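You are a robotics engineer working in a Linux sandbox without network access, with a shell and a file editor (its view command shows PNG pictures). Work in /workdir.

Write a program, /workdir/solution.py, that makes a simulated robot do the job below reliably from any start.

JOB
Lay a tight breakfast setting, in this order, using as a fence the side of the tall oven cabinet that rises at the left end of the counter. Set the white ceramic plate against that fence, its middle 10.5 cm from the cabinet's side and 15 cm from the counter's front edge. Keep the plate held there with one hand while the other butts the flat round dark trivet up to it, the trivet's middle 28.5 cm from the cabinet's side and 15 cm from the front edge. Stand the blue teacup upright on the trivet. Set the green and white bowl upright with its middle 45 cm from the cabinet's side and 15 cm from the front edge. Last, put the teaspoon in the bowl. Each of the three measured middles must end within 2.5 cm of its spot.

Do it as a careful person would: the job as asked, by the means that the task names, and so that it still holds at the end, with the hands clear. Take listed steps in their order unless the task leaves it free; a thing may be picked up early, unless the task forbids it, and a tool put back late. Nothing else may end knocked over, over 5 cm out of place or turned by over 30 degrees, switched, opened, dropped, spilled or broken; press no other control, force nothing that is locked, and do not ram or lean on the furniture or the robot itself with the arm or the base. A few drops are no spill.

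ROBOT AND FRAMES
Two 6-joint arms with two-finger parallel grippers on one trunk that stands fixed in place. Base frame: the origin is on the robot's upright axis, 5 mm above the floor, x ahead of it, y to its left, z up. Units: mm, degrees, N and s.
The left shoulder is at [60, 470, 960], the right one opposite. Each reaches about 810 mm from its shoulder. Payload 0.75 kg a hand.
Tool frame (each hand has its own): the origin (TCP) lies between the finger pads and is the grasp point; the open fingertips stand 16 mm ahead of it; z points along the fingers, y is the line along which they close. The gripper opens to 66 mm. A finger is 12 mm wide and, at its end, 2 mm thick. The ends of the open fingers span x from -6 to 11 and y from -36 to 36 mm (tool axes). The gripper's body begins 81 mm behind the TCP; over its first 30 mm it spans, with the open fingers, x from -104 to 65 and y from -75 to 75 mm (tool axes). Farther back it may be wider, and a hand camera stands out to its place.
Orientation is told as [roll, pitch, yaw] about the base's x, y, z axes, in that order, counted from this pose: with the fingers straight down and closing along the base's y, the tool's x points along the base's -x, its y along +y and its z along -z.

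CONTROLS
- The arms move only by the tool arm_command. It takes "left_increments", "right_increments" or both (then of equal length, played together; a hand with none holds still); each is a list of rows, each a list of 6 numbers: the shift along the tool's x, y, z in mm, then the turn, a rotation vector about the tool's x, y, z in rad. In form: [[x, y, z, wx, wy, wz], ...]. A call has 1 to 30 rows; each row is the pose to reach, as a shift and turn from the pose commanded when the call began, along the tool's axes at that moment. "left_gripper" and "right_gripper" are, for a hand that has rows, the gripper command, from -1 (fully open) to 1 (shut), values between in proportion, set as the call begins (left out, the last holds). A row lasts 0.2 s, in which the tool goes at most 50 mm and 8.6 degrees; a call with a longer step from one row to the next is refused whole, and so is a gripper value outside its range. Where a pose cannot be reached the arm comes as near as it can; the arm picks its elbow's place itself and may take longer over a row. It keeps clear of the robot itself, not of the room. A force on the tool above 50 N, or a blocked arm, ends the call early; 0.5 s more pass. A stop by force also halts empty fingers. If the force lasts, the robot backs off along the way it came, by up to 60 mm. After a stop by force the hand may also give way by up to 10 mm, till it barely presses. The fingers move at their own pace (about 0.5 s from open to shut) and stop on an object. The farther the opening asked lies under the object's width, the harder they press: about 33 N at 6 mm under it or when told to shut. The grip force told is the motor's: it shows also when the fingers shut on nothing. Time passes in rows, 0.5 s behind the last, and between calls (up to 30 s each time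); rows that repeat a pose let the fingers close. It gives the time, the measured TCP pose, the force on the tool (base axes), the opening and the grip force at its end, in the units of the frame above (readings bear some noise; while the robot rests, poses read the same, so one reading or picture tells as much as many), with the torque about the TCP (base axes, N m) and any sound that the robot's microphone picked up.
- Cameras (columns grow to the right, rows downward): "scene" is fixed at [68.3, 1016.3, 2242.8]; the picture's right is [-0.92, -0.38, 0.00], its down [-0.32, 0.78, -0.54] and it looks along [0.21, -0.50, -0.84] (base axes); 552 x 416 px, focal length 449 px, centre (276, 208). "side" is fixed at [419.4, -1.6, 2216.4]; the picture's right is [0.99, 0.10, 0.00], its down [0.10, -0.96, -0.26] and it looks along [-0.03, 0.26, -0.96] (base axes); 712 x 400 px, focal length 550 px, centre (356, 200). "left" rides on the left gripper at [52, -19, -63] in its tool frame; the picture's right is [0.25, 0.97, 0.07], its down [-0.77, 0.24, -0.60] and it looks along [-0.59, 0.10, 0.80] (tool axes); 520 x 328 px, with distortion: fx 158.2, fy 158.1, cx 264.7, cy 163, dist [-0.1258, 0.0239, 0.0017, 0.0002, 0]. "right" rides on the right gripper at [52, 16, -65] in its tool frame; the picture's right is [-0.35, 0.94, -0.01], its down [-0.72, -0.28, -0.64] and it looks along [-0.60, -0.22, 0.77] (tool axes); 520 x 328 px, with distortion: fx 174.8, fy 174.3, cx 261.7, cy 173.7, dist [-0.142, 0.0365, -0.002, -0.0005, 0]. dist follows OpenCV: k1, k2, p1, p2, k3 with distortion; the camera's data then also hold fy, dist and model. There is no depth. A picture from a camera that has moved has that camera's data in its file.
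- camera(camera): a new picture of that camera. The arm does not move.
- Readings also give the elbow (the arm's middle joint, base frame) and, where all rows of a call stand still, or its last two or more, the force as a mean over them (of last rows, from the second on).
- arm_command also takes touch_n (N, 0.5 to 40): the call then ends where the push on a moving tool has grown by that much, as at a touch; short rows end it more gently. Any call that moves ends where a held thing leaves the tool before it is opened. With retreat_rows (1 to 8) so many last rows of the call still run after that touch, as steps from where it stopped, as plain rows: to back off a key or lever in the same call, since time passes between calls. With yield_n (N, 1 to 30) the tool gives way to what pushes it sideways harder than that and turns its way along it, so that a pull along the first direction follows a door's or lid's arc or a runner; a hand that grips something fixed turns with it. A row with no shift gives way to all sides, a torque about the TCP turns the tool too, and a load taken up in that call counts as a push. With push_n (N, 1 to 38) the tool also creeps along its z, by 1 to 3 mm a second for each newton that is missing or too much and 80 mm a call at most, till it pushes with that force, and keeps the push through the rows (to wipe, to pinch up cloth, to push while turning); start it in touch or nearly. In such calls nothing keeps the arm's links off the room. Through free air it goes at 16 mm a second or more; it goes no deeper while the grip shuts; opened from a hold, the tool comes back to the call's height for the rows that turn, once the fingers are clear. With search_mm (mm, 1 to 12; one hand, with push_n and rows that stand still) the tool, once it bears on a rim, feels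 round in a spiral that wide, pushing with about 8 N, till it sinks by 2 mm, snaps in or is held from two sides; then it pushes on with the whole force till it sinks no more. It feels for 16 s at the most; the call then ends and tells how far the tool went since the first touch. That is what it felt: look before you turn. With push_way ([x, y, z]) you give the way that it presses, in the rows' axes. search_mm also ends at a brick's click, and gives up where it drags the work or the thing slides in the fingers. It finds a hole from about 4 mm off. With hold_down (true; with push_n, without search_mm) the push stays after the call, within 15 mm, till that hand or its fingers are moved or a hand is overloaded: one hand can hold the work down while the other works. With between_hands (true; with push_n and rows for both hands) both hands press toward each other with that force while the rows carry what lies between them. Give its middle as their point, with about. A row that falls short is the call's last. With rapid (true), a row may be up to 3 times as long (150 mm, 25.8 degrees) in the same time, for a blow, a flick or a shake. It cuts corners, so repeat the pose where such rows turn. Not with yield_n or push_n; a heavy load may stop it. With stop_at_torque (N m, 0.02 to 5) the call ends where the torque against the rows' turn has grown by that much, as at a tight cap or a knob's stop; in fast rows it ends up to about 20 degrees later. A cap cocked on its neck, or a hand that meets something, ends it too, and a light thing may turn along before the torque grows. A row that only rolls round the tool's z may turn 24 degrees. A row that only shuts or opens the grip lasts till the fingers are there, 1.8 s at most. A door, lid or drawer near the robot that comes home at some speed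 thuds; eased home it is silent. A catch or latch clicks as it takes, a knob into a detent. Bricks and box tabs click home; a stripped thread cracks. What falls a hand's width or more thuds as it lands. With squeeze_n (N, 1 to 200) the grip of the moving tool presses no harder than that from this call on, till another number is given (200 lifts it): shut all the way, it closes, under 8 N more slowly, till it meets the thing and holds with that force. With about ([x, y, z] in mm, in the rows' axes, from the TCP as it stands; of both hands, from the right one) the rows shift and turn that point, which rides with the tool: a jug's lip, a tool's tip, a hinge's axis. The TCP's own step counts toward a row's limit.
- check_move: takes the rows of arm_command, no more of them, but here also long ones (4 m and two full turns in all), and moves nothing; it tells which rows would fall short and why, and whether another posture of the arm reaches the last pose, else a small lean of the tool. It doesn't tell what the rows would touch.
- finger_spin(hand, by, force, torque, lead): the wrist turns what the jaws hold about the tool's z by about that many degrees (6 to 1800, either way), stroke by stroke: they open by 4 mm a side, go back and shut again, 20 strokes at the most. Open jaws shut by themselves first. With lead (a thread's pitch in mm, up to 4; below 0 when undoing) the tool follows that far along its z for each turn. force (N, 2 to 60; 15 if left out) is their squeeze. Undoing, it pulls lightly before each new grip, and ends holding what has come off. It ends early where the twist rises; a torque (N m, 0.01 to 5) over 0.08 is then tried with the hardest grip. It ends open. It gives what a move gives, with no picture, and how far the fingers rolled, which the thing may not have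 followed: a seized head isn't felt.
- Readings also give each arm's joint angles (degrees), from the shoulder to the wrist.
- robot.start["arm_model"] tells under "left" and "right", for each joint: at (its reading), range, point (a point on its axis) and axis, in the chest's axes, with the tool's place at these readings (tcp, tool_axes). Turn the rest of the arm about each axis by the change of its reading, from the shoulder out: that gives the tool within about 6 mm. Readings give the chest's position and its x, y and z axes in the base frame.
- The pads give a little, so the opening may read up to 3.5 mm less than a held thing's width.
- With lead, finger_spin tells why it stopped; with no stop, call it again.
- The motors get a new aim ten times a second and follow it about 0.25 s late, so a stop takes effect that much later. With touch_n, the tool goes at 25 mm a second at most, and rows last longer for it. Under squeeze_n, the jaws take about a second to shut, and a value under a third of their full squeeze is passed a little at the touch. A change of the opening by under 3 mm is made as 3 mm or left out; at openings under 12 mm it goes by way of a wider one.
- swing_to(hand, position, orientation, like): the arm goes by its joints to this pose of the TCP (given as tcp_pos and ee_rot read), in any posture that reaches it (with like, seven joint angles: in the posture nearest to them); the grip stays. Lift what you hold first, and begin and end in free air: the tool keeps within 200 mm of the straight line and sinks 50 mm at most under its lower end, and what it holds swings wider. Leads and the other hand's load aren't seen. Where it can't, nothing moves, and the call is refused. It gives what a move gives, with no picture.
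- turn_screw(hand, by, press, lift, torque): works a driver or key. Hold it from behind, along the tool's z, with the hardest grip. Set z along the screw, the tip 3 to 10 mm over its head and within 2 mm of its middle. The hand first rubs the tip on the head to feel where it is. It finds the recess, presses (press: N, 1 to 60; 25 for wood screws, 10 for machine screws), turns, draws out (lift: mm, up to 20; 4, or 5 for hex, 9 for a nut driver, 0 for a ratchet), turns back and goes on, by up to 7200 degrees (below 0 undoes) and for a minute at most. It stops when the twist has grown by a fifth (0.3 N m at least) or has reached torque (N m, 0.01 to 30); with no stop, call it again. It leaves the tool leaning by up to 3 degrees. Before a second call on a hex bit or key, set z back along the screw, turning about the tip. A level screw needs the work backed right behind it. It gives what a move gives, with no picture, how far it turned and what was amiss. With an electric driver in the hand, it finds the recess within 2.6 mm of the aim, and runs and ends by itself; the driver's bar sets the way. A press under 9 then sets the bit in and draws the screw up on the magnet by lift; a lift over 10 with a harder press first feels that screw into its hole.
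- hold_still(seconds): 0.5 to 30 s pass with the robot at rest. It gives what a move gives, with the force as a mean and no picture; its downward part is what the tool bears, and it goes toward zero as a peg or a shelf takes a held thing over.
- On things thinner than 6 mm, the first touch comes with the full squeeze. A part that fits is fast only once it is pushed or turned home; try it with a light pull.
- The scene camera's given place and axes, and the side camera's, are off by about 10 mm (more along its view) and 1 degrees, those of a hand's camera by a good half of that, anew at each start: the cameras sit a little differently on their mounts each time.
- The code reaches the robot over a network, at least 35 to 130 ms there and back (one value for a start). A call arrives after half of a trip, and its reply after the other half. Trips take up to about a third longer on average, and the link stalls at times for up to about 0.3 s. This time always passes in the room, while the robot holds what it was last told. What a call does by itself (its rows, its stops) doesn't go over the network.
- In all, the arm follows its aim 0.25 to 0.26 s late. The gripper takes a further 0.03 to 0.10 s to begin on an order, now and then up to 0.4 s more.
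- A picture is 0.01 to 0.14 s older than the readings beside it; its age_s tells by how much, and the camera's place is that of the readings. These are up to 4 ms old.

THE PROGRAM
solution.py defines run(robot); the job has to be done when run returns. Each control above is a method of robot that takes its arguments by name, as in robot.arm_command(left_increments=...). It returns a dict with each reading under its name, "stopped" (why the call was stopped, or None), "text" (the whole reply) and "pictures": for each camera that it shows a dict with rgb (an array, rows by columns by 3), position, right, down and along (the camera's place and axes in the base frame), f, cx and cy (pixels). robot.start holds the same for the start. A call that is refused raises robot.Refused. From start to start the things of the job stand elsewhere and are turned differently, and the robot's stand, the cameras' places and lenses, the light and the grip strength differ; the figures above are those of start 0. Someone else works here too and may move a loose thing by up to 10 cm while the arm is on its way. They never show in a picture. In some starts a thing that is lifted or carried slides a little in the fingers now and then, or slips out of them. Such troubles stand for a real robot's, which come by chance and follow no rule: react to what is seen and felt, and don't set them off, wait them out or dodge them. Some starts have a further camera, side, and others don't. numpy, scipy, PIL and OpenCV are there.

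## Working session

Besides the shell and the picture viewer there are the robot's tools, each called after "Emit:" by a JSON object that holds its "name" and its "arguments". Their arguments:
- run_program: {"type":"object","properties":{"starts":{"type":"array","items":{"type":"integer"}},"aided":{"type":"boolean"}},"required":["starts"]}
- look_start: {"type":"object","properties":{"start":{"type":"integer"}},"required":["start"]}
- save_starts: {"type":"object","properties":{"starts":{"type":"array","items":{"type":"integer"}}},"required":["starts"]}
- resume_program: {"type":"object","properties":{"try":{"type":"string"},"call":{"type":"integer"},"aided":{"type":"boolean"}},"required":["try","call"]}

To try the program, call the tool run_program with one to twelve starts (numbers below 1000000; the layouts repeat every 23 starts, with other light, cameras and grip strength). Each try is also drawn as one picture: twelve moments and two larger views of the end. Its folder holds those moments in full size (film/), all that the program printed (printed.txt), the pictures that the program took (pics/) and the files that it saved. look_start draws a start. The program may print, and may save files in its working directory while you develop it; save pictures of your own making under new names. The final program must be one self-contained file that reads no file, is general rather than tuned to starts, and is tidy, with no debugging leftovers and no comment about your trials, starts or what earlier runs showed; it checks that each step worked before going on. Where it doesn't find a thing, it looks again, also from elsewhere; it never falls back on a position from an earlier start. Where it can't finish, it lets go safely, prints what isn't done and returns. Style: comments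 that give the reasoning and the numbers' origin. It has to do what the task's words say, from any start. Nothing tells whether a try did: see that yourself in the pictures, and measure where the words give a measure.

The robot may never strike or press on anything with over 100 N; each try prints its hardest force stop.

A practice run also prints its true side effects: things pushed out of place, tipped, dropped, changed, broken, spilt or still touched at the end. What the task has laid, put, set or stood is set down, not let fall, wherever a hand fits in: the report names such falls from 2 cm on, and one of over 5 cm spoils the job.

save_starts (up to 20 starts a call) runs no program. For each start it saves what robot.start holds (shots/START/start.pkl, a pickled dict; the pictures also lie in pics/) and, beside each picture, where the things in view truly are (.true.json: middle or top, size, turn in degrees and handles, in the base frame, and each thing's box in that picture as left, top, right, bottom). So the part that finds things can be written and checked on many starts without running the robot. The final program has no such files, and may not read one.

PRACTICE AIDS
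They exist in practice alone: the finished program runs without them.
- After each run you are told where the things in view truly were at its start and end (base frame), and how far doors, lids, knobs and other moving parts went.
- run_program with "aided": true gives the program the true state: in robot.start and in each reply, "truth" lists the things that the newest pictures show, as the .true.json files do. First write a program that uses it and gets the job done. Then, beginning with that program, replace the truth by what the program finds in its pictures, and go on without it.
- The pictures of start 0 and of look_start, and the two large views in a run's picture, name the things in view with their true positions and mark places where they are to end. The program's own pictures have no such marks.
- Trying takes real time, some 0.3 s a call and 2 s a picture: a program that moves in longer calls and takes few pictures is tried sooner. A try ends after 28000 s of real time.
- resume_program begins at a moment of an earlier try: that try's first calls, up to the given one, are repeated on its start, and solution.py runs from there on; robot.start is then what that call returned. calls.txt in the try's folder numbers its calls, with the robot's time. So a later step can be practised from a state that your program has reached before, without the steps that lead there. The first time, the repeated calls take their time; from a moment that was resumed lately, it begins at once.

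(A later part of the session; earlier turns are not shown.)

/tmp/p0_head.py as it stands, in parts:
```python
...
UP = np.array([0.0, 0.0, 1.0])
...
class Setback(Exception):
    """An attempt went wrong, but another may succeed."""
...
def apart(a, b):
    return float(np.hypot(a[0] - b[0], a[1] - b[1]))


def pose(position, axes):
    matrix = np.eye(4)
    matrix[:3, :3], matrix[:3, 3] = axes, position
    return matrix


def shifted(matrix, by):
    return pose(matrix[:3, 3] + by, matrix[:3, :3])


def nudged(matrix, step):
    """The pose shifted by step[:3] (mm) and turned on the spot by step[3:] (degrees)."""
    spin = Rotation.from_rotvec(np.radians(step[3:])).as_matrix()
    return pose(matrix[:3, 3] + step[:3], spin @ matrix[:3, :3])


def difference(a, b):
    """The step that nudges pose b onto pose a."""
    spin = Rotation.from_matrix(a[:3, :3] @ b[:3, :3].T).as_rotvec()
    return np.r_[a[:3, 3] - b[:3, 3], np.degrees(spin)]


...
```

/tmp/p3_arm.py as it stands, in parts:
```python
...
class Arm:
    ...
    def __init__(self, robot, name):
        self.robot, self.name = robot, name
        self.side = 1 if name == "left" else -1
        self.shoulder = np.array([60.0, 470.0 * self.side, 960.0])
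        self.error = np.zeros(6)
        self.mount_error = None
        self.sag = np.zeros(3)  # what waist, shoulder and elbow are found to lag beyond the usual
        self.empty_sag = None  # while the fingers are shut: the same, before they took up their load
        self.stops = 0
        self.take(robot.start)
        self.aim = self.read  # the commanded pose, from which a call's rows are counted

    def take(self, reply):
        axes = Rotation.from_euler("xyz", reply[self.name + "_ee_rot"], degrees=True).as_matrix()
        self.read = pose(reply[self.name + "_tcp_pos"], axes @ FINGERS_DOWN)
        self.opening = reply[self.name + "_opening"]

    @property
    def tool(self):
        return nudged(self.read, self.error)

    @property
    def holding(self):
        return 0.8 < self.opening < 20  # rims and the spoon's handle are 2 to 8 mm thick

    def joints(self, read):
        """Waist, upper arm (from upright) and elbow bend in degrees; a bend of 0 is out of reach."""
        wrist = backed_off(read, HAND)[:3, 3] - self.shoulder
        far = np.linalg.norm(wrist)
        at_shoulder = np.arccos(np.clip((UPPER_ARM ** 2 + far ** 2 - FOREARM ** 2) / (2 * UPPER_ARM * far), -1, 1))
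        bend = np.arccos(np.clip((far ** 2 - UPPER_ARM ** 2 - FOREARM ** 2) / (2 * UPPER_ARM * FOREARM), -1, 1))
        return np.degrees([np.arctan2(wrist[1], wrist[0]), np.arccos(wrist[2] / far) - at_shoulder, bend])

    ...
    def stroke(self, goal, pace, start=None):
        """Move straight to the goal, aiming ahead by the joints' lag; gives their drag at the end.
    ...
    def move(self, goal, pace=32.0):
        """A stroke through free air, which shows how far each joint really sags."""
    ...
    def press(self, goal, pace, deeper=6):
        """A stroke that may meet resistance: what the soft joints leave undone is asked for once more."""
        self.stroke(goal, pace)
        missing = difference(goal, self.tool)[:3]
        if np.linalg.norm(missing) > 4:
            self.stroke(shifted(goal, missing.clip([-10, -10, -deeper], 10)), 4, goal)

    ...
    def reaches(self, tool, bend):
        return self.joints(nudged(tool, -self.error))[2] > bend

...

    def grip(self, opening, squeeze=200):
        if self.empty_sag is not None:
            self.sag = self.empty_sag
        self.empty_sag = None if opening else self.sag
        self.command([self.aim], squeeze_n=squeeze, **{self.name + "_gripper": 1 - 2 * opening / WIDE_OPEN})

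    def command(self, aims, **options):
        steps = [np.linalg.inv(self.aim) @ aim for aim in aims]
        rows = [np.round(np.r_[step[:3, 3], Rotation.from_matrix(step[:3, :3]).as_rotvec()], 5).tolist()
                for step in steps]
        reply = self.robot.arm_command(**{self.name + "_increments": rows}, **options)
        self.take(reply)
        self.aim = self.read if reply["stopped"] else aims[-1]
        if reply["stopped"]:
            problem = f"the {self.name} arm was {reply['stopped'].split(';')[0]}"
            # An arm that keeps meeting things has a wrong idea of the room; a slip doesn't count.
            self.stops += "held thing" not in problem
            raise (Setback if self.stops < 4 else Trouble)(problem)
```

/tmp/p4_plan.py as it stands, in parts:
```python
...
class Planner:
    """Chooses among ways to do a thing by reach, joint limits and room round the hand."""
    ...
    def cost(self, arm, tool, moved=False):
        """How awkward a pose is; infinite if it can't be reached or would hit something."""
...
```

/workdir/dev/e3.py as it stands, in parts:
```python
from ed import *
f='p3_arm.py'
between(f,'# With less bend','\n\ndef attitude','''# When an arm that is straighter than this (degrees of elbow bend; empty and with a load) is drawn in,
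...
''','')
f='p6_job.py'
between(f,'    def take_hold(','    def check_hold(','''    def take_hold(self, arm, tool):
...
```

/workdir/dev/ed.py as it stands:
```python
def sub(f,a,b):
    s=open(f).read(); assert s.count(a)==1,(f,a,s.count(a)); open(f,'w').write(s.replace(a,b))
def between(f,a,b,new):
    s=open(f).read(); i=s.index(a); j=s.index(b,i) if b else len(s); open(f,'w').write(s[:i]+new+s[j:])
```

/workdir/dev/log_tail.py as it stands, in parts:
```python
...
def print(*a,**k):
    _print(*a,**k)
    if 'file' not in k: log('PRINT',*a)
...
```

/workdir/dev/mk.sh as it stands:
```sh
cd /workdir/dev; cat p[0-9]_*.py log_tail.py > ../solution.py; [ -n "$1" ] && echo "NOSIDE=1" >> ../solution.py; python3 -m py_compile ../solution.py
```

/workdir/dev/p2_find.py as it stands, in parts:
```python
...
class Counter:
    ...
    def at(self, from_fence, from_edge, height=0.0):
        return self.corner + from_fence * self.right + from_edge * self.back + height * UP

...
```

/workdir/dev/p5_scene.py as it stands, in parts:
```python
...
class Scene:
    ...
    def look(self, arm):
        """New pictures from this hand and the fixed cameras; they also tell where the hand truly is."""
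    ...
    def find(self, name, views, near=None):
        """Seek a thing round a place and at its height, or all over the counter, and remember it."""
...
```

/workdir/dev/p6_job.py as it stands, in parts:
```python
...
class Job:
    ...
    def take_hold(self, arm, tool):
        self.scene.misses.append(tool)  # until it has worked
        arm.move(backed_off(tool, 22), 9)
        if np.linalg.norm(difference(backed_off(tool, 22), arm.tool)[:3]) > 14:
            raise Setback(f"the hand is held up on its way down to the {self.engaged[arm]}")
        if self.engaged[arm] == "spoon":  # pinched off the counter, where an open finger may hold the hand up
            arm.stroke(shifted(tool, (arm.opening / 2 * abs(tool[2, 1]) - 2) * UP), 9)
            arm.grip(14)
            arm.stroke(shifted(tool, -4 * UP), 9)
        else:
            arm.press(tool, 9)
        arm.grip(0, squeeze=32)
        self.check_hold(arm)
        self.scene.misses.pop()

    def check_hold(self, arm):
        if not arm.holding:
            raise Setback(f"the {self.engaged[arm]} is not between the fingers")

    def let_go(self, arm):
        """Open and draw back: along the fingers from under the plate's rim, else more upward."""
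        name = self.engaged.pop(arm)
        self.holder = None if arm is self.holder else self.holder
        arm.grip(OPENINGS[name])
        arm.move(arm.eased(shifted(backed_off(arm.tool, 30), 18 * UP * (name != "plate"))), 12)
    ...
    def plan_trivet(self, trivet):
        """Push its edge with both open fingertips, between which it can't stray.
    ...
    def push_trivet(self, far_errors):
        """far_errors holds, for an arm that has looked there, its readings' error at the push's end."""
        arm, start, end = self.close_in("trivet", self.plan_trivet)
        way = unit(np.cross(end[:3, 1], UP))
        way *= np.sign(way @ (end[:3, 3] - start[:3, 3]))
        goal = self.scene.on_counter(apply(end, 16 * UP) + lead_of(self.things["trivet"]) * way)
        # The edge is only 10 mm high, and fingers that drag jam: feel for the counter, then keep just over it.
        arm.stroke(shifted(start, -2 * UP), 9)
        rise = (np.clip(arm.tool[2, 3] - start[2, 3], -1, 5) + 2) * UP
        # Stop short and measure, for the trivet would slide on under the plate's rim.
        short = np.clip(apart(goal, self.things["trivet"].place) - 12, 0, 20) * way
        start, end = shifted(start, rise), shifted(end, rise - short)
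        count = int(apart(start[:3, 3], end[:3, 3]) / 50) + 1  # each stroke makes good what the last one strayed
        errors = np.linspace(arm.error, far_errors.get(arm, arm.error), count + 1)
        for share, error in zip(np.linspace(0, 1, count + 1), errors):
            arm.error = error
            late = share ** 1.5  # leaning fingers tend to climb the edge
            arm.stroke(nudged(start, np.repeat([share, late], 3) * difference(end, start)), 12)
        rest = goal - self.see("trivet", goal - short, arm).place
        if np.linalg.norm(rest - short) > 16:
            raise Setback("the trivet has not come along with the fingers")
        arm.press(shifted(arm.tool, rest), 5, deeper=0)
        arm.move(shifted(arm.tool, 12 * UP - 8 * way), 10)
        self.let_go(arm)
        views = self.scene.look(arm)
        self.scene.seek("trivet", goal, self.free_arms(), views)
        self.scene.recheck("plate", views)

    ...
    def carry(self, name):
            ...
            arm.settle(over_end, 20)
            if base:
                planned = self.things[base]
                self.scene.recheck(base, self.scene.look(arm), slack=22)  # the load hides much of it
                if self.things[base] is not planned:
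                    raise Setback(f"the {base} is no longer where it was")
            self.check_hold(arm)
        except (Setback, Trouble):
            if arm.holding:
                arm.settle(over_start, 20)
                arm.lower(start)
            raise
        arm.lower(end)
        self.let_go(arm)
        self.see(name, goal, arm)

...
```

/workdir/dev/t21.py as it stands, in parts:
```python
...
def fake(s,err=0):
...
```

```bash
cd /workdir/runs && for s in 1 9 13 20 10; do echo == $s; grep -B11 "HELD" 025_start$s/log.txt | head -12 | cut -c1-175; grep -A6 "HELD" 025_start$s/log.txt | sed -n 2,6p | cut -c1-150; done
```

```text
== 1
  locate right 136 [-2.2 -1.8  2.3  2.8 -0.3 -0. ]
  find cup OK 0.71 r42.0 [504. 326.   0.] 100 TRUE [505. 322.] z[ 0. 62.] tilt 0 yaw 98.0
   #132 mv r [544. 317.  66.] miss [-1.2  0.1 -1.3  0.5  0.5 -0.1] J [ 32  44   0  56 -30  23  52] o 31.9 sag [-0.   0.1  0.1]
   #133 mv r [538. 336.  56.] miss [-0.5  0.8  0.4  0.6  0.4 -0.1] J [ 32  50   0  46 -26  26  48] o 31.9 sag [-0.   0.2 -0. ]
   #134 grip r (0,) {'squeeze': 32} 4.6 [537. 336.  55.]
   #135 mv r [551. 310.  56.] miss [-1.3  1.  -0.8  0.3  0.3 -0.1] J [ 32  42   0  62 -35  20  58] o 4.3 sag [-0.   0.2 -0. ]
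   #136 mv r [553. 307.  98.] miss [ 0.5 -0.1 -5.5 -0.1  0.8 -0.1] J [ 32  39   0  61 -33  21  56] o 4.3 sag [-0.   0.2 -0. ]
   #137 mv r [553. 307.  98.] miss [ 0.4 -0.8 -5.2 -0.3  0.7 -0.2] J [ 32  39   0  61 -33  21  56] o 4.3 sag [-0.  -0.1  0.2]
   #138 mv r [553. 307.  98.] miss [-2.1 -0.1 -0.7  0.1  0.8 -0.1] J [ 32  39   0  62 -32  21  55] o 4.3 sag [ 0.  -0.4  0.3]
   #139 mv r [323. 153.  98.] miss [-0.5  0.3  1.7 -0.2  0.2  0.2] J [ 56  44   0  61 -96  19 124] o 4.3 sag [-0.  -0.2  0.2]
  locate right 0 [-2.2 -1.8  2.3  2.8 -0.3 -0. ]
  find trivet NO 0.21 r72.0 [284. 185.   0.]  TRUE [274. 147.] z[-2. 10.] tilt 0 yaw -92.0 HELD TRUE [277. 139.] z[ 21. 150.] tilt 33 yaw 106.0
   #144 mv r [309. 165.  81.] miss [ 0.4 -0.5  3.8 -0.2 -0.  -0.1] J [ 56  58   0  26 -28  42  51] o 4.3 sag [-0.  -0.1  0.3]
   #145 mv r [309. 165.  71.] miss [-0.7 -2.1 -4.8 -1.1  0.9 -0.1] J [ 56  57   0  30 -30  40  53] o 4.3 sag [-0.  -0.3  1.2]
   #146 mv r [309. 165.  62.] miss [-1.  -3.   3.8 -0.4  0.4 -0.2] J [ 56  56   0  33 -31  38  55] o 4.3 sag [-0.  -0.6  1.5]
   #147 mv r [306. 166.  58.] miss [-1.1 -1.5  7.3  0.1 -0.   0. ] J [ 56  58   0  30 -31  38  55] o 4.3 sag [-0.  -0.6  1.5]
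   #148 grip r (32,) {} 32.4 [307. 164.  59.]
== 9
   #258 mv r [440. 229.  66.] miss [-1.7  3.  -0.2  0.2  0.4  0.5] J [ 31  45   0  54  57  39 -73] o 32.0 sag [ 0.3  0.2 -0. ]
   #259 mv r [424. 239.  56.] miss [-0.5  0.2  1.8  0.2  0.3  0.3] J [ 32  49   0  48  54  39 -70] o 32.0 sag [ 0.2 -0.   0.3]
   #260 grip r (0,) {'squeeze': 32} 6.5 [422. 239.  60.]
   #261 mv r [439. 217.  56.] miss [-1.8  1.8  6.4  0.3 -0.5  0.3] J [ 31  42   0  61  61  36 -79] o 5.5 sag [ 0.2 -0.   0.3]
   #262 mv r [441. 213.  98.] miss [-1.8 -0.1 -8.1 -0.5  1.1  0.2] J [ 31  38   0  63  63  36 -80] o 5.5 sag [ 0.2 -0.   0.3]
   #263 mv r [441. 213.  98.] miss [-1.4  0.  -1.3  0.2  0.5  0. ] J [ 31  38   0  63  64  35 -81] o 5.5 sag [ 0.2 -0.2  0.1]
   #264 mv r [266. 111.  98.] miss [-1.4  0.1  2.7  0.   0.4  0.5] J [ 52  41   0  61  75  13 -85] o 5.5 sag [ 0.2 -0.2 -0.1]
   #265 mv r [266. 111.  98.] miss [-2.2  1.6 -1.6 -0.1  0.4  0.1] J [ 53  42   0  61  75  12 -85] o 5.5 sag [ 0.2 -0.   0. ]
   #266 mv r [266. 111.  98.] miss [-0.7 -0.2 -4.  -0.3  0.3  0. ] J [ 53  42   0  62  76  12 -86] o 5.5 sag [ 0.1 -0.1  0.1]
   #267 mv r [266. 111.  98.] miss [-0.2  0.4 -1.1 -0.   0.1 -0. ] J [ 52  42   0  61  76  12 -86] o 5.5 sag [ 0.1 -0.2 -0.1]
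  locate right 52 [-11.8   6.7  -5.4  -2.4  -1.8   1.7]
  find trivet NO 0.21 r75.0 [272. 162.   0.]  TRUE [273. 151.] z[-2. 10.] tilt 0 yaw -86.0 HELD TRUE [274. 150.] z[ 15. 125.] tilt 22 yaw -77.0
   #271 mv r [257. 119.  81.] miss [-0.6 -0.7  4.2  0.5  0.1 -0.1] J [ 52  49   0  43  26  29 -33] o 5.5 sag [ 0.1 -0.2 -0.1]
   #272 mv r [257. 119.  71.] miss [ 0.2  0.8  3.2  0.1  0.3 -0.2] J [ 52  50   0  43  26  29 -33] o 5.5 sag [ 0.1  0.1 -0.4]
   #273 mv r [257. 119.  62.] miss [-1.7  3.3  8.9  0.8 -0.7  0.5] J [ 53  50   0  44  28  27 -36] o 5.7 sag [0.  0.  0.2]
   #274 mv r [261. 120.  56.] miss [-3.8  2.9 16.5  1.1 -0.7  0.5] J [ 52  48   0  47  30  26 -38] o 5.5 sag [0.  0.  0.2]
   #275 grip r (32,) {} 32.4 [261. 120.  70.]
== 13
   #129 mv r [501. 222.  78.] miss [-1.2  1.4 -1.9  0.1  0.5  0.3] J [ 26  39   0  63  57  44 -81] o 31.9 sag [0.1 0.2 0. ]
  locate right 125 [ 3.6 -2.2  2.   1.8  0.4 -2.5]
  find cup OK 0.57 r42.0 [489. 272.   0.] 110 TRUE [487. 268.] z[ 0. 62.] tilt 0 yaw 4.0
   #134 mv r [486. 233.  66.] miss [-2.   0.8  0.4  0.2  0.4  0.5] J [ 27  43   0  57  55  44 -78] o 31.9 sag [ 0.  -0.   0.1]
   #135 mv r [470. 242.  56.] miss [-1.1  0.4  0.7  0.2  0.3  0.6] J [ 29  48   0  51  53  44 -75] o 31.9 sag [ 0.  -0.   0.2]
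   #136 grip r (0,) {'squeeze': 32} 6.8 [468. 242.  57.]
   #137 mv r [481. 223.  56.] miss [-1.2 -0.3  2.   0.1  0.3  0.5] J [ 28  42   0  61  57  42 -81] o 6.8 sag [ 0.  -0.   0.2]
   #138 mv r [483. 221.  98.] miss [-0.8 -0.4 -4.8 -0.3  0.6  0.1] J [ 28  39   0  62  57  42 -81] o 6.8 sag [ 0.  -0.   0.2]
   #139 mv r [483. 221.  98.] miss [-0.5  0.2 -1.2  0.1  0.4  0.1] J [ 28  39   0  61  57  42 -81] o 6.8 sag [ 0.  -0.2  0.1]
   #140 mv r [274. 106.  98.] miss [-2.3  0.1  0.1 -0.2  0.1  0.4] J [  53   43    0   62   89   15 -104] o 6.6 sag [ 0.1 -0.2  0.1]
  locate right 0 [ 3.6 -2.2  2.   1.8  0.4 -2.5]
  find trivet NO 0.10 r75.0 [265. 178.   0.]  TRUE [275. 147.] z[-1. 11.] tilt 0 yaw -87.0 HELD TRUE [286. 142.] z[ 24. 129.] tilt 21 yaw -1.0
   #145 mv r [261. 117.  81.] miss [-0.3  0.2  1.1 -0.   0.2 -0.1] J [ 53  54   0  34  22  36 -34] o 6.6 sag [ 0.  -0.1 -0. ]
   #146 mv r [261. 117.  71.] miss [-0.4 -0.7 -0.6 -0.4  0.3 -0.2] J [ 53  54   0  36  23  35 -35] o 6.6 sag [-0.  -0.1  0.2]
   #147 mv r [261. 117.  62.] miss [ 0.3 -0.5  3.6  0.1 -0.6  0.1] J [ 53  54   0  38  24  32 -37] o 6.6 sag [-0.1 -0.1  0.3]
   #148 grip r (32,) {} 31.6 [260. 116.  66.]
   #149 mv r [283. 103.  98.] miss [-0.6  0.9 -0.4 -0.2  0.2  0.3] J [ 53  44   0  49  27  32 -41] o 31.6 sag [ 0.  -0.   0.2]
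== 20
   #124 mv r [478. 292.  66.] miss [-1.5  0.7 -0.5  0.3  0.4  0.2] J [ 29  38   0  67  40  19 -41] o 31.9 sag [0.1 0.1 0.2]
   #125 mv r [464. 304.  56.] miss [-1.   1.4  1.6  0.4  0.4  0.2] J [ 29  43   0  60  35  21 -36] o 31.9 sag [0.1 0.1 0.2]
   #126 grip r (0,) {'squeeze': 32} 7.2 [462. 303.  57.]
   #127 mv r [465. 303.  56.] miss [-1.6  1.7  2.8  0.4  0.1  0.1] J [ 29  43   0  61  36  20 -37] o 7.2 sag [0.1 0.1 0.2]
   #128 mv r [467. 300.  98.] miss [-1.4  0.3 -8.3 -0.6  1.1  0.4] J [ 29  40   0  62  35  21 -36] o 6.5 sag [0.1 0.1 0.2]
   #129 mv r [467. 300.  98.] miss [-1.   0.5 -4.4 -0.3  0.5  0.4] J [ 29  40   0  62  36  21 -37] o 6.5 sag [ 0.1 -0.2  0.2]
   #130 mv r [467. 300.  98.] miss [-1.9  1.4 -2.1 -0.1  0.3  0.7] J [ 29  39   0  62  36  21 -38] o 6.5 sag [ 0.1 -0.4  0.2]
   #131 mv r [467. 300.  98.] miss [-1.8  0.5 -0.8 -0.2  0.3  0.5] J [ 29  39   0  62  36  21 -37] o 6.5 sag [ 0.1 -0.4  0.2]
   #132 mv r [314. 170.  98.] miss [-2.3  1.4  1.9  0.   0.1  0. ] J [ 50  42   0  62 -50   9  57] o 6.5 sag [ 0.1 -0.3  0.1]
   #133 mv r [314. 170.  98.] miss [ 0.6 -0.5  2.6 -0.1 -0.3  0.1] J [ 50  42   0  62 -50   8  56] o 6.5 sag [-0.  -0.2  0.1]
  locate right 333 [ 1.4 -6.5 -1.3  2.2  2.2 -0.1]
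  find trivet NO 0.01 r78.0 [376. 233.   0.]  TRUE [282. 148.] z[-2. 10.] tilt 0 yaw -94.0 HELD TRUE [287. 150.] z[ 20. 120.] tilt 17 yaw -114.0
   #137 mv r [305. 177.  81.] miss [-1.1  0.3 -0.  -0.2  0.1  0.1] J [ 51  49   0  46 -17  27  23] o 6.5 sag [ 0.  -0.1  0.2]
   #138 mv r [305. 177.  71.] miss [ 0.4 -2.5 -0.3 -0.3  0.6 -0.2] J [ 50  49   0  47 -18  26  24] o 6.5 sag [-0.  -0.1  0.1]
   #139 mv r [305. 177.  62.] miss [ 0.5 -1.   8.7  0.3  0.  -0.4] J [ 51  49   0  48 -19  24  26] o 6.5 sag [0.  0.  0.1]
   #140 mv r [304. 176.  56.] miss [ 1.2 -0.7 14.5  0.7 -0.3 -0.4] J [ 51  49   0  48 -20  24  26] o 6.5 sag [0.  0.  0.1]
   #141 grip r (32,) {} 32.3 [304. 176.  59.]
== 10
   #126 mv r [360. 263.  81.] miss [-1.   0.7 -0.4  0.1  0.   0.2] J [ 40  40   0  62  14  24 -27] o 31.9 sag [ 0.   0.2 -0.1]
  locate right 276 [ 2.6 -8.9 -1.4  2.6  1.6 -2.9]
  find cup OK 0.66 r42.0 [362. 316.   0.] 80 TRUE [363. 316.] z[ 0. 61.] tilt 0 yaw 82.0
   #131 mv r [347. 279.  68.] miss [-0.5  0.9 -0.3 -0.1 -0.   0.3] J [ 40  46   0  54  12  27 -25] o 31.9 sag [ 0.   0.2 -0.1]
   #132 mv r [334. 292.  55.] miss [ 0.5  0.5 -0.7 -0.1  0.   0.3] J [ 40  52   0  45  10  30 -24] o 31.9 sag [ 0.   0.2 -0. ]
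   #133 grip r (0,) {'squeeze': 32} 6.8 [333. 292.  55.]
   #134 mv r [354. 268.  55.] miss [-1.   1.8 -0.4 -0.   0.3  0.3] J [ 40  43   0  61  14  23 -28] o 6.8 sag [ 0.   0.2 -0. ]
   #135 mv r [356. 265.  97.] miss [ 0.3 -0.9 -7.1 -0.6  0.9 -0.1] J [ 40  40   0  62  13  23 -27] o 6.8 sag [ 0.   0.2 -0. ]
   #136 mv r [356. 265.  97.] miss [-0.3 -0.4 -1.8 -0.4  0.4 -0. ] J [ 40  39   0  62  13  23 -27] o 6.8 sag [ 0.  -0.2  0.1]
   #137 mv r [243. 127.  97.] miss [-0.3 -0.9  0.3 -0.   0.1 -0.1] J [ 60  37   0  63 -23  28  18] o 6.8 sag [ 0.  -0.3  0.3]
  locate right 0 [ 2.6 -8.9 -1.4  2.6  1.6 -2.9]
  find trivet NO 0.41 r78.0 [268. 166.   0.]  TRUE [267. 152.] z[-2. 10.] tilt 0 yaw -85.0 HELD TRUE [271. 152.] z[ 39. 102.] tilt 1 yaw 84.0
   #142 mv r [243. 127.  80.] miss [-0.5 -0.3 -0.3 -0.5  0.2 -0.1] J [ 60  38   0  64 -26  26  20] o 6.8 sag [ 0.  -0.2  0.2]
   #143 mv r [243. 127.  70.] miss [-0.3 -2.3 -2.  -0.5  0.2 -0. ] J [ 60  39   0  66 -27  25  21] o 6.8 sag [-0.  -0.2  0.4]
   #144 mv r [243. 127.  61.] miss [ 0.3 -1.5  6.1 -0.3 -0.3 -0.2] J [ 60  39   0  66 -28  24  23] o 6.8 sag [-0.  -0.1  0.1]
   #145 mv r [242. 127.  55.] miss [ 1.1 -1.1 12.1  0.1 -0.9 -0.2] J [ 60  39   0  66 -30  23  24] o 6.8 sag [-0.  -0.1  0.1]
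   #146 grip r (32,) {} 31.9 [241. 126.  64.]
```

```bash
cd /workdir/dev && python3 - <<'EOF'
from ed import *
sub('p3_arm.py','''    @property
    def holding(self):
        return 0.8 < self.opening < 20  # rims and the spoon's handle are 2 to 8 mm thick
''','''    @property
    def pinching(self):
        return 0.8 < self.opening < 20  # rims and the spoon's handle are 2 to 8 mm thick
''')
sub('p3_arm.py','''        self.stops = 0
''','''        self.stops, self.slipped = 0, False
''')
sub('p3_arm.py','''        self.empty_sag = None if opening else self.sag
''','''        self.empty_sag, self.slipped = None if opening else self.sag, False
''')
sub('p3_arm.py','''            self.stops += "held thing" not in problem
''','''            self.slipped = "held thing" in problem
            self.stops += not self.slipped
''')
sub('p6_job.py','''        arm.grip(0, squeeze=32)
        self.check_hold(arm)
        self.scene.misses.pop()

    def check_hold(self, arm):
        if not arm.holding:
            raise Setback(f"the {self.engaged[arm]} is not between the fingers")
''','''        arm.grip(0, squeeze=32)
        if not arm.pinching:
            raise Setback(f"the fingers have missed the {self.engaged[arm]}")
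        self.scene.misses.pop()

    def holds(self, arm):
        """On a spoon that rolls onto its thin side the soft pads read as shut, so there only a slip tells."""
        return not arm.slipped and (arm.pinching or self.engaged[arm] == "spoon")

    def check_hold(self, arm):
        if not self.holds(arm):
            raise Setback(f"the {self.engaged[arm]} is no longer between the fingers")
''')
sub('p6_job.py',"            if arm.holding:\n","            if self.holds(arm):\n")
between('p6_job.py',"        # Stop short and measure, for the trivet would slide","        arm.move(shifted(arm.tool, 12 * UP - 8 * way), 10)",'''        start, end = shifted(start, rise), shifted(end, rise)
        # Stop short and measure, for the trivet would slide on under the plate's rim.
        short = np.clip(apart(goal, self.things["trivet"].place) - 12, 0, 20)
        length, near_error = apart(start[:3, 3], end[:3, 3]), arm.error
        count = int((length - short) / 50) + 1  # each stroke makes good what the last one strayed
        for share in np.linspace(0, 1 - short / length, count + 1):
            arm.error = near_error + share * (far_errors.get(arm, near_error) - near_error)
            tool = arm.leaning_late(start, end, share)
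            arm.stroke(tool, 12)
        trivet = self.scene.find("trivet", self.scene.look(arm), goal - short * way)
        if trivet is None or apart(trivet.place, goal - short * way) > 16:
            raise Setback("the trivet has not come along with the fingers")
        too_high = np.clip(arm.tool[2, 3] - tool[2, 3], 0, 4) * UP
        arm.press(pose(arm.tool[:3, 3] + goal - trivet.place - too_high, end[:3, :3]), 5, deeper=0)
''')
sub('p3_arm.py','''    def grip(self, opening''','''    def leaning_late(self, start, end, share):
        """The pose this share along a level way, turned no farther than the elbow needs there.

        A hand that leaned sooner would make the shoulder turn back, which jerks it up by a centimetre.
        """
        first, last = (self.joints(nudged(tool, -self.error))[2] for tool in (start, end))
        bend = last + (1 - share) * min(first - last, 6)
        for turned in np.linspace(share ** 4, share, 40):
            tool = nudged(start, np.repeat([share, turned], 3) * difference(end, start))
            if self.reaches(tool, bend):
                break
        return tool

    def grip(self, opening''')
EOF
sed -n '/def push_trivet/,/def butt_trivet/p' p6_job.py; cat t21.py | head -40
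```

```text
    def push_trivet(self, far_errors):
        """far_errors holds, for an arm that has looked there, its readings' error at the push's end."""
        arm, start, end = self.close_in("trivet", self.plan_trivet)
        way = unit(np.cross(end[:3, 1], UP))
        way *= np.sign(way @ (end[:3, 3] - start[:3, 3]))
        goal = self.scene.on_counter(apply(end, 16 * UP) + lead_of(self.things["trivet"]) * way)
        # The edge is only 10 mm high, and fingers that drag jam: feel for the counter, then keep just over it.
        arm.stroke(shifted(start, -2 * UP), 9)
        rise = (np.clip(arm.tool[2, 3] - start[2, 3], -1, 5) + 2) * UP
        start, end = shifted(start, rise), shifted(end, rise)
        # Stop short and measure, for the trivet would slide on under the plate's rim.
        short = np.clip(apart(goal, self.things["trivet"].place) - 12, 0, 20)
        length, near_error = apart(start[:3, 3], end[:3, 3]), arm.error
        count = int((length - short) / 50) + 1  # each stroke makes good what the last one strayed
        for share in np.linspace(0, 1 - short / length, count + 1):
            arm.error = near_error + share * (far_errors.get(arm, near_error) - near_error)
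            tool = arm.leaning_late(start, end, share)
            arm.stroke(tool, 12)
        trivet = self.scene.find("trivet", self.scene.look(arm), goal - short * way)
        if trivet is None or apart(trivet.place, goal - short * way) > 16:
            raise Setback("the trivet has not come along with the fingers")
        too_high = np.clip(arm.tool[2, 3] - tool[2, 3], 0, 4) * UP
        arm.press(pose(arm.tool[:3, 3] + goal - trivet.place - too_high, end[:3, :3]), 5, deeper=0)
        arm.move(shifted(arm.tool, 12 * UP - 8 * way), 10)
        self.let_go(arm)
        views = self.scene.look(arm)
        self.scene.seek("trivet", goal, self.free_arms(), views)
        self.scene.recheck("plate", views)

    def butt_trivet(self):
from common import *
import time,sys,types
G=lib();globals().update(G)
def fake(s,err=0):
    t=truth(s);t={**truth(s+23 if s<17 else s),**t};O,U,V,z,k=frame(t)
    job=Job(types.SimpleNamespace(start=load(s)));S=job.scene;S.counter=Counter(np.r_[O,z],np.r_[U,0],np.r_[V,0]);S.map.z=z
    rng=np.random.default_rng(s)
    for a in S.arms:a.mount_error=0;a.error=err*rng.normal(size=6)*[3,3,3,2.5,2.5,2.5]
    P=lambda n:np.r_[t[n]['centre'][:2],z];h=unit(flat(np.array(t['teacup']['handles'][0])-P('teacup')))
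    S.things.update(plate=Thing(P('side plate'),99,20,1),trivet=Thing(P('round trivet'),75,9,1),cup=Thing(P('teacup')-13*h,42,62,1,h),bowl=Thing(P('cereal bowl'),t['cereal bowl']['size'][0]/2-1,t['cereal bowl']['size'][2],1),spoon=Thing(P('teaspoon'),t['teaspoon']['size'][0]/2,14,1,-heading(t['teaspoon']['yaw'])))
    if 'honey jar' in t: S.things['jar']=Thing(P('honey jar'),34,t['honey jar']['size'][2],1)
    uv=S.counter.measure(AHEAD.points(z));S.map.bare=(uv[...,1]<440)&(uv[...,0]<1000)
    for n in('honey jar','canister','tissue box','lid'):
        if n in t:S.map.bare&=np.hypot(AHEAD.x-P(n)[0],AHEAD.y-P(n)[1])>t[n]['size'][0]/2+5
    return job
def desc(c):
    if not c: return 'NONE'
    a,s,e=c;f=lambda T:f"{np.degrees(np.arccos(-T[2,2])):.0f}/{a.split(T)[6]-a.joints(T)[0]:.0f}"
    return f"{a.name[0]} c{DEBUG['cost']:.0f} {f(s)}>{f(e)}"
if __name__=='__main__':
  for s in range(23):
    t0=time.time();j=fake(s,int(sys.argv[1]));T=j.things;out=[desc(j.plan_plate(T['plate']))]
    T['plate'].place=j.scene.counter.at(97,150);j.engaged[j.left]='plate';c=j.plan_trivet(T['trivet']);j.engaged.clear()
    out.append(desc(c or j.plan_trivet(T['trivet'])));T['trivet'].place=j.scene.counter.at(274,150)
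    for n in('cup','bowl','spoon'):
        o=''
        for k in range(3):
            c=j.plan_spoon(T[n]) if n=='spoon' else j.plan_vessel(n,T[n]);o+=desc(c)+' '
            if not c: break
            T[n].place=apply(c[2]@np.linalg.inv(c[1]),T[n].place)
            if apart(T[n].place,j.target(n))<NEAR_ENOUGH[n]: break
            o+=str(j.scene.counter.measure(T[n].place)[:2].round())
        out.append(o);T[n].place=j.target(n)
    print(s,*out,f'{time.time()-t0:.0f}s',sep=' | ')
```

```bash
cd /workdir/dev && cat > t55.py <<'EOF'
from t21 import *
for s in range(23):
    j=fake(s,1);T=j.things
    T['plate'].place=j.scene.counter.at(97,150);j.engaged[j.left]='plate';c=j.plan_trivet(T['trivet'])
    if not c: continue
    a,st,en=c;P=[a.leaning_late(st,en,x) for x in (0,.18,.36,.54,.72,.9,1)]
    J=np.array([a.joints(nudged(p,-a.error)) for p in P])
    print(s,J[:,1].round(),J[:,2].round(),np.round([np.degrees(np.arccos(-p[2,2])) for p in P]),round(max(Planner(j.scene,'trivet').cost(a,p,True) for p in P)))
EOF
python3 t55.py; sh mk.sh 1
```

```text
1 [43. 49. 50. 52. 54. 57. 59.] [56. 46. 46. 44. 43. 42. 41.] [ 0.  2. 13. 22. 33. 43. 50.] 2
2 [29. 35. 41. 48. 52. 54. 55.] [80. 71. 61. 49. 42. 41. 40.] [ 0.  0.  0.  2.  8. 19. 25.] 1
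3 [27. 33. 40. 47. 52. 53. 54.] [84. 74. 63. 51. 43. 41. 41.] [ 0.  0.  0.  2.  8. 19. 25.] 1
4 [42. 48. 53. 53. 54. 56. 58.] [60. 49. 40. 39. 39. 37. 36.] [10. 10.  5.  5. 15. 24. 30.] 1
6 [41. 50. 52. 53. 55. 59. 61.] [61. 45. 43. 42. 41. 40. 39.] [ 0.  0. 10. 21. 31. 43. 50.] 1
7 [44. 49. 51. 53. 55. 58. 60.] [54. 45. 44. 42. 42. 41. 40.] [ 0.  4. 13. 22. 33. 43. 50.] 1
8 [42. 50. 51. 52. 55. 58. 60.] [58. 44. 43. 42. 41. 40. 39.] [ 0.  1. 11. 22. 32. 43. 50.] 1
9 [52. 53. 54. 55. 56. 59. 61.] [41. 39. 39. 39. 38. 37. 36.] [10.  0. 10. 20. 30. 39. 45.] 2
10 [34. 40. 46. 52. 56. 57. 58.] [77. 68. 57. 45. 38. 36. 36.] [10. 10. 10.  8.  1.  9. 15.] 2
11 [43. 50. 50. 51. 53. 55. 57.] [59. 47. 46. 45. 44. 43. 42.] [15. 13.  2.  8. 18. 29. 35.] 1
12 [ 9. 16. 23. 30. 38. 45. 50.] [106.  97.  88.  77.  65.  52.  44.] [0. 0. 0. 0. 1. 3. 5.] 1
13 [53. 53. 54. 54. 55. 57. 59.] [40. 38. 38. 38. 38. 37. 37.] [15.  5.  5. 15. 25. 35. 40.] 3
15 [41. 48. 50. 50. 51. 53. 54.] [64. 53. 47. 46. 45. 43. 43.] [15. 15.  8.  4. 14. 24. 30.] 1
18 [42. 49. 52. 53. 54. 57. 58.] [62. 48. 44. 43. 42. 41. 40.] [ 0.  0.  8. 19. 29. 39. 45.] 1
19 [32. 39. 47. 51. 52. 55. 57.] [73. 62. 48. 41. 40. 39. 38.] [ 5.  5.  4.  4. 16. 28. 35.] 1
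20 [39. 47. 50. 51. 53. 56. 58.] [64. 51. 46. 45. 44. 43. 42.] [ 0.  0.  7. 18. 28. 39. 45.] 1
21 [37. 44. 50. 51. 52. 55. 56.] [67. 55. 45. 44. 43. 42. 41.] [ 0.  0.  3. 14. 24. 34. 40.] 1
22 [34. 40. 47. 52. 53. 54. 56.] [76. 66. 54. 44. 43. 41. 41.] [10. 10.  9.  6.  5. 15. 20.] 1
```

Emit:
{"name": "run_program", "arguments": {"starts": [9,7,21,13,32,30], "aided": true}}

```text
start 9: the program ran to its end; ended at 503 s after 373 calls; force stops 0; side effects: teacup tipped; picture: runs/026_start9/film.png
truly, at the start (base frame, mm): side plate middle [499.0, 114.0, 926.0], turned -84.0 degrees; back counter top [603.0, 85.0, 916.0], turned -84.0 degrees; round trivet middle [469.0, -78.0, 920.0], turned -84.0 degrees; teacup middle [631.0, -36.0, 947.0], turned -97.0 degrees; cereal bowl middle [485.0, -291.0, 951.0], turned 24.0 degrees; teaspoon middle [658.0, -164.0, 923.0], turned -14.0 degrees; oven temperature dial middle [296.0, 520.0, 944.0], turned to 0.0 degrees (shut 0.0, open 280.0); microwave door middle [287.0, 881.0, 1309.0], turned to 0.0 degrees (shut 0.0, open 95.0)
truly, at the end (base frame, mm): side plate middle [482.0, 318.0, 926.0], turned -90.0 degrees; back counter top [603.0, 85.0, 916.0], turned -84.0 degrees; round trivet middle [499.0, 140.0, 920.0], turned -83.0 degrees; teacup middle [497.0, 114.0, 955.0], turned -56.0 degrees; cereal bowl middle [485.0, -291.0, 951.0], turned 24.0 degrees; teaspoon middle [658.0, -164.0, 923.0], turned -14.0 degrees; oven temperature dial middle [296.0, 520.0, 944.0], turned to 0.0 degrees (shut 0.0, open 280.0)
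truly, parts that move: oven temperature dial turns from 0 (shut) to 280 (open) degrees: 0 at the start, 0 to 0 on the way, 0 at the end; microwave door turns from 0 (shut) to 95 (open) degrees: 0 at the start, 0 to 0 on the way, 0 at the end; second back drawer slides from 0 (shut) to 380 (open) mm: 0 at the start, 0 to 0 on the way, 0 at the end; first back drawer slides from 0 (shut) to 380 (open) mm: 0 at the start, 0 to 0 on the way, 0 at the end
Setback: the cup is no longer seen where it was.
Setback: the cup is no longer seen where it was.
Setback: the cup is no longer seen where it was.
Setback: the cup is no longer seen where it was.
Setback: the cup is no longer seen where it was.
Setback: the cup is no longer seen where it was.
Setback: the cup is no longer seen where it was.
Setback: the cup is no longer seen where it was.
Setback: the cup is no longer seen where it was.
Setback: the cup is no longer seen where it was.
Setback: the cup is no longer seen where it was.
Setback: the cup is no longer seen where it was.
Setback: the cup is no longer seen where it was.
Setback: the fingers have missed the cup.
Setback: the fingers have missed the cup.
Not done: putting the cup in its place; putting the bowl in its place; putting the spoon in its place.

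start 7: the program ran to its end; ended at 432 s after 310 calls; force stops 0; side effects: none; picture: runs/026_start7/film.png
truly, at the start (base frame, mm): side plate middle [487.0, 180.0, 929.0], turned -90.0 degrees; back counter top [587.0, 140.0, 920.0], turned -90.0 degrees; round trivet middle [450.0, -32.0, 924.0], turned 90.0 degrees; teacup middle [657.0, 112.0, 950.0], turned -113.0 degrees; cereal bowl middle [460.0, -291.0, 954.0], turned -16.0 degrees; teaspoon middle [647.0, -167.0, 927.0], turned -150.0 degrees; tissue box middle [514.0, -450.0, 978.0], turned -81.0 degrees; lid middle [667.0, -260.0, 1047.0], turned -73.0 degrees
truly, at the end (base frame, mm): side plate middle [486.0, 376.0, 929.0], turned -92.0 degrees; back counter top [587.0, 140.0, 920.0], turned -90.0 degrees; round trivet middle [489.0, 193.0, 924.0], turned 81.0 degrees; teacup middle [487.0, 176.0, 961.0], turned -108.0 degrees; cereal bowl middle [489.0, 38.0, 954.0], turned 6.0 degrees; teaspoon middle [470.0, 58.0, 967.0], turned -43.0 degrees; tissue box middle [514.0, -450.0, 978.0], turned -81.0 degrees; oven temperature dial middle [329.0, 605.0, 947.0], turned to 0.0 degrees (shut 0.0, open 280.0)
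truly, parts that move: oven temperature dial turns from 0 (shut) to 280 (open) degrees: 0 at the start, 0 to 0 on the way, 0 at the end; second back drawer slides from 0 (shut) to 380 (open) mm: 0 at the start, 0 to 0 on the way, 0 at the end; first back drawer slides from 0 (shut) to 380 (open) mm: 30.2 at the start, 30.2 to 30.2 on the way, 30.2 at the end
Setback: the trivet has not come along with the fingers.
The setting is laid.

start 21: the program ran to its end; ended at 362 s after 241 calls; force stops 0; side effects: none; picture: runs/026_start21/film.png
truly, at the start (base frame, mm): side plate middle [489.0, 98.0, 928.0], turned -90.0 degrees; back counter top [589.0, 58.0, 918.0], turned -90.0 degrees; round trivet middle [438.0, -89.0, 922.0], turned -90.0 degrees; teacup middle [658.0, -35.0, 949.0], turned 2.0 degrees; cereal bowl middle [408.0, -328.0, 952.0], turned 10.0 degrees; teaspoon middle [575.0, -223.0, 925.0], turned 81.0 degrees; microwave stop button middle [349.0, 617.0, 1244.0], slid to -0.0 (shut 0.0, open 2.0); microwave start button middle [349.0, 557.0, 1244.0], slid to -0.0 (shut 0.0, open 2.0); microwave timer dial middle [340.0, 587.0, 1319.0], turned to 0.0 degrees (shut 0.0, open 300.0); microwave door middle [365.0, 884.0, 1312.0], turned to 0.0 degrees (shut 0.0, open 95.0); tissue box middle [496.0, -501.0, 994.0], turned -33.0 degrees
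truly, at the end (base frame, mm): side plate middle [497.0, 303.0, 928.0], turned -92.0 degrees; back counter top [589.0, 58.0, 918.0], turned -90.0 degrees; round trivet middle [494.0, 118.0, 922.0], turned -95.0 degrees; teacup middle [507.0, 129.0, 959.0], turned 36.0 degrees; cereal bowl middle [489.0, -45.0, 952.0], turned 12.0 degrees; teaspoon middle [513.0, -55.0, 965.0], turned 158.0 degrees; microwave start button middle [349.0, 557.0, 1244.0], slid to -0.0 (shut 0.0, open 2.0); oven temperature dial middle [334.0, 524.0, 946.0], turned to 0.0 degrees (shut 0.0, open 280.0); microwave timer dial middle [340.0, 587.0, 1319.0], turned to 0.0 degrees (shut 0.0, open 300.0); microwave stop button middle [349.0, 617.0, 1244.0], slid to -0.0 (shut 0.0, open 2.0); tissue box middle [496.0, -501.0, 994.0], turned -33.0 degrees
truly, parts that move: microwave stop button slides from 0 (shut) to 2 (open) mm: -0 at the start, -0 to -0 on the way, -0 at the end; microwave start button slides from 0 (shut) to 2 (open) mm: -0 at the start, -0 to -0 on the way, -0 at the end; microwave timer dial turns from 0 (shut) to 300 (open) degrees: 0 at the start, 0 to 0 on the way, 0 at the end; microwave door turns from 0 (shut) to 95 (open) degrees: 0 at the start, 0 to 0 on the way, 0 at the end; oven temperature dial turns from 0 (shut) to 280 (open) degrees: 0 at the start, 0 to 0 on the way, 0 at the end; second back drawer slides from 0 (shut) to 380 (open) mm: 0 at the start, 0 to 0 on the way, 0 at the end; first back drawer slides from 0 (shut) to 380 (open) mm: 31.1 at the start, 31.1 to 31.1 on the way, 31.1 at the end
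Setback: the trivet has not come along with the fingers.
The setting is laid.

start 13: the program ran to its end; ended at 399 s after 288 calls; force stops 0; side effects: none; picture: runs/026_start13/film.png
truly, at the start (base frame, mm): side plate middle [507.0, 111.0, 927.0], turned -84.0 degrees; back counter top [611.0, 81.0, 917.0], turned -84.0 degrees; round trivet middle [475.0, -80.0, 922.0], turned -84.0 degrees; teacup middle [657.0, -63.0, 948.0], turned 4.0 degrees; cereal bowl middle [467.0, -275.0, 953.0], turned 93.0 degrees; teaspoon middle [597.0, -189.0, 924.0], turned -79.0 degrees; oven temperature dial middle [310.0, 519.0, 945.0], turned to 0.0 degrees (shut 0.0, open 280.0); tissue box middle [579.0, -459.0, 976.0], turned -44.0 degrees
truly, at the end (base frame, mm): side plate middle [489.0, 316.0, 927.0], turned -85.0 degrees; back counter top [611.0, 81.0, 917.0], turned -84.0 degrees; round trivet middle [504.0, 143.0, 922.0], turned -87.0 degrees; teacup middle [518.0, 152.0, 958.0], turned 17.0 degrees; cereal bowl middle [523.0, -41.0, 953.0], turned 92.0 degrees; teaspoon middle [515.0, -15.0, 966.0], turned -79.0 degrees; oven temperature dial middle [310.0, 519.0, 945.0], turned to 0.0 degrees (shut 0.0, open 280.0)
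truly, parts that move: oven temperature dial turns from 0 (shut) to 280 (open) degrees: 0 at the start, 0 to 0 on the way, 0 at the end; second back drawer slides from 0 (shut) to 380 (open) mm: 0 at the start, 0 to 0 on the way, 0 at the end; first back drawer slides from 0 (shut) to 380 (open) mm: 0 at the start, 0 to 0 on the way, 0 at the end; microwave timer dial turns from 0 (shut) to 300 (open) degrees: 0 at the start, 0 to 0 on the way, 0 at the end
Setback: the trivet has not come along with the fingers.
The setting is laid.

start 32: the program ran to its end; ended at 547 s after 417 calls; force stops 0; side effects: teacup tipped; picture: runs/026_start32/film.png
truly, at the start (base frame, mm): side plate middle [499.0, 114.0, 926.0], turned -84.0 degrees; back counter top [603.0, 85.0, 916.0], turned -84.0 degrees; round trivet middle [469.0, -77.0, 920.0], turned -84.0 degrees; teacup middle [631.0, -36.0, 947.0], turned -97.0 degrees; cereal bowl middle [485.0, -291.0, 951.0], turned 24.0 degrees; teaspoon middle [658.0, -164.0, 923.0], turned -14.0 degrees; lid middle [700.0, -299.0, 1027.0], turned -38.0 degrees
truly, at the end (base frame, mm): side plate middle [477.0, 318.0, 926.0], turned -85.0 degrees; back counter top [603.0, 85.0, 916.0], turned -84.0 degrees; round trivet middle [495.0, 147.0, 920.0], turned -110.0 degrees; teacup middle [493.0, 122.0, 955.0], turned -64.0 degrees; cereal bowl middle [485.0, -291.0, 951.0], turned 24.0 degrees; teaspoon middle [658.0, -164.0, 923.0], turned -14.0 degrees; oven temperature dial middle [296.0, 520.0, 944.0], turned to 0.0 degrees (shut 0.0, open 280.0)
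truly, parts that move: oven temperature dial turns from 0 (shut) to 280 (open) degrees: 0 at the start, 0 to 0 on the way, 0 at the end; second back drawer slides from 0 (shut) to 380 (open) mm: 0 at the start, 0 to 0 on the way, 0 at the end; first back drawer slides from 0 (shut) to 380 (open) mm: 0 at the start, 0 to 0 on the way, 0 at the end
Setback: the trivet has not come along with the fingers.
Setback: the fingers have missed the cup.
Setback: the fingers have missed the cup.
Setback: the fingers have missed the cup.
Setback: the fingers have missed the cup.
Setback: the fingers have missed the cup.
Setback: the cup is no longer seen where it was.
Setback: the fingers have missed the cup.
Setback: the fingers have missed the cup.
Setback: the fingers have missed the cup.
Setback: the cup is no longer seen where it was.
Setback: the cup is no longer seen where it was.
Setback: the cup is no longer seen where it was.
Setback: the cup is no longer seen where it was.
Setback: the cup is no longer seen where it was.
Setback: the cup is no longer seen where it was.
Setback: the fingers have missed the cup.
Not done: putting the cup in its place; putting the bowl in its place; putting the spoon in its place.

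start 30: the program ran to its end; ended at 499 s after 312 calls; force stops 0; side effects: none; picture: runs/026_start30/film.png
truly, at the start (base frame, mm): side plate middle [487.0, 180.0, 929.0], turned -90.0 degrees; back counter top [587.0, 140.0, 920.0], turned -90.0 degrees; round trivet middle [450.0, -32.0, 924.0], turned 90.0 degrees; teacup middle [657.0, 112.0, 950.0], turned -113.0 degrees; cereal bowl middle [460.0, -291.0, 954.0], turned -16.0 degrees; teaspoon middle [646.0, -167.0, 927.0], turned -150.0 degrees; oven temperature dial middle [329.0, 604.0, 947.0], turned to 0.0 degrees (shut 0.0, open 280.0); lid middle [667.0, -260.0, 1047.0], turned -73.0 degrees
truly, at the end (base frame, mm): side plate middle [489.0, 385.0, 929.0], turned -89.0 degrees; back counter top [587.0, 140.0, 920.0], turned -90.0 degrees; round trivet middle [489.0, 206.0, 924.0], turned 83.0 degrees; teacup middle [485.0, 189.0, 961.0], turned -109.0 degrees; cereal bowl middle [489.0, 28.0, 954.0], turned 11.0 degrees; teaspoon middle [479.0, 53.0, 967.0], turned -60.0 degrees; tissue box middle [513.0, -450.0, 978.0], turned -81.0 degrees; oven temperature dial middle [329.0, 604.0, 947.0], turned to 0.0 degrees (shut 0.0, open 280.0)
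truly, parts that move: oven temperature dial turns from 0 (shut) to 280 (open) degrees: 0 at the start, 0 to 0 on the way, 0 at the end; second back drawer slides from 0 (shut) to 380 (open) mm: 0 at the start, 0 to 0 on the way, 0 at the end; first back drawer slides from 0 (shut) to 380 (open) mm: 30.2 at the start, 30.2 to 30.2 on the way, 30.2 at the end
Setback: the trivet has not come along with the fingers.
The setting is laid.
```

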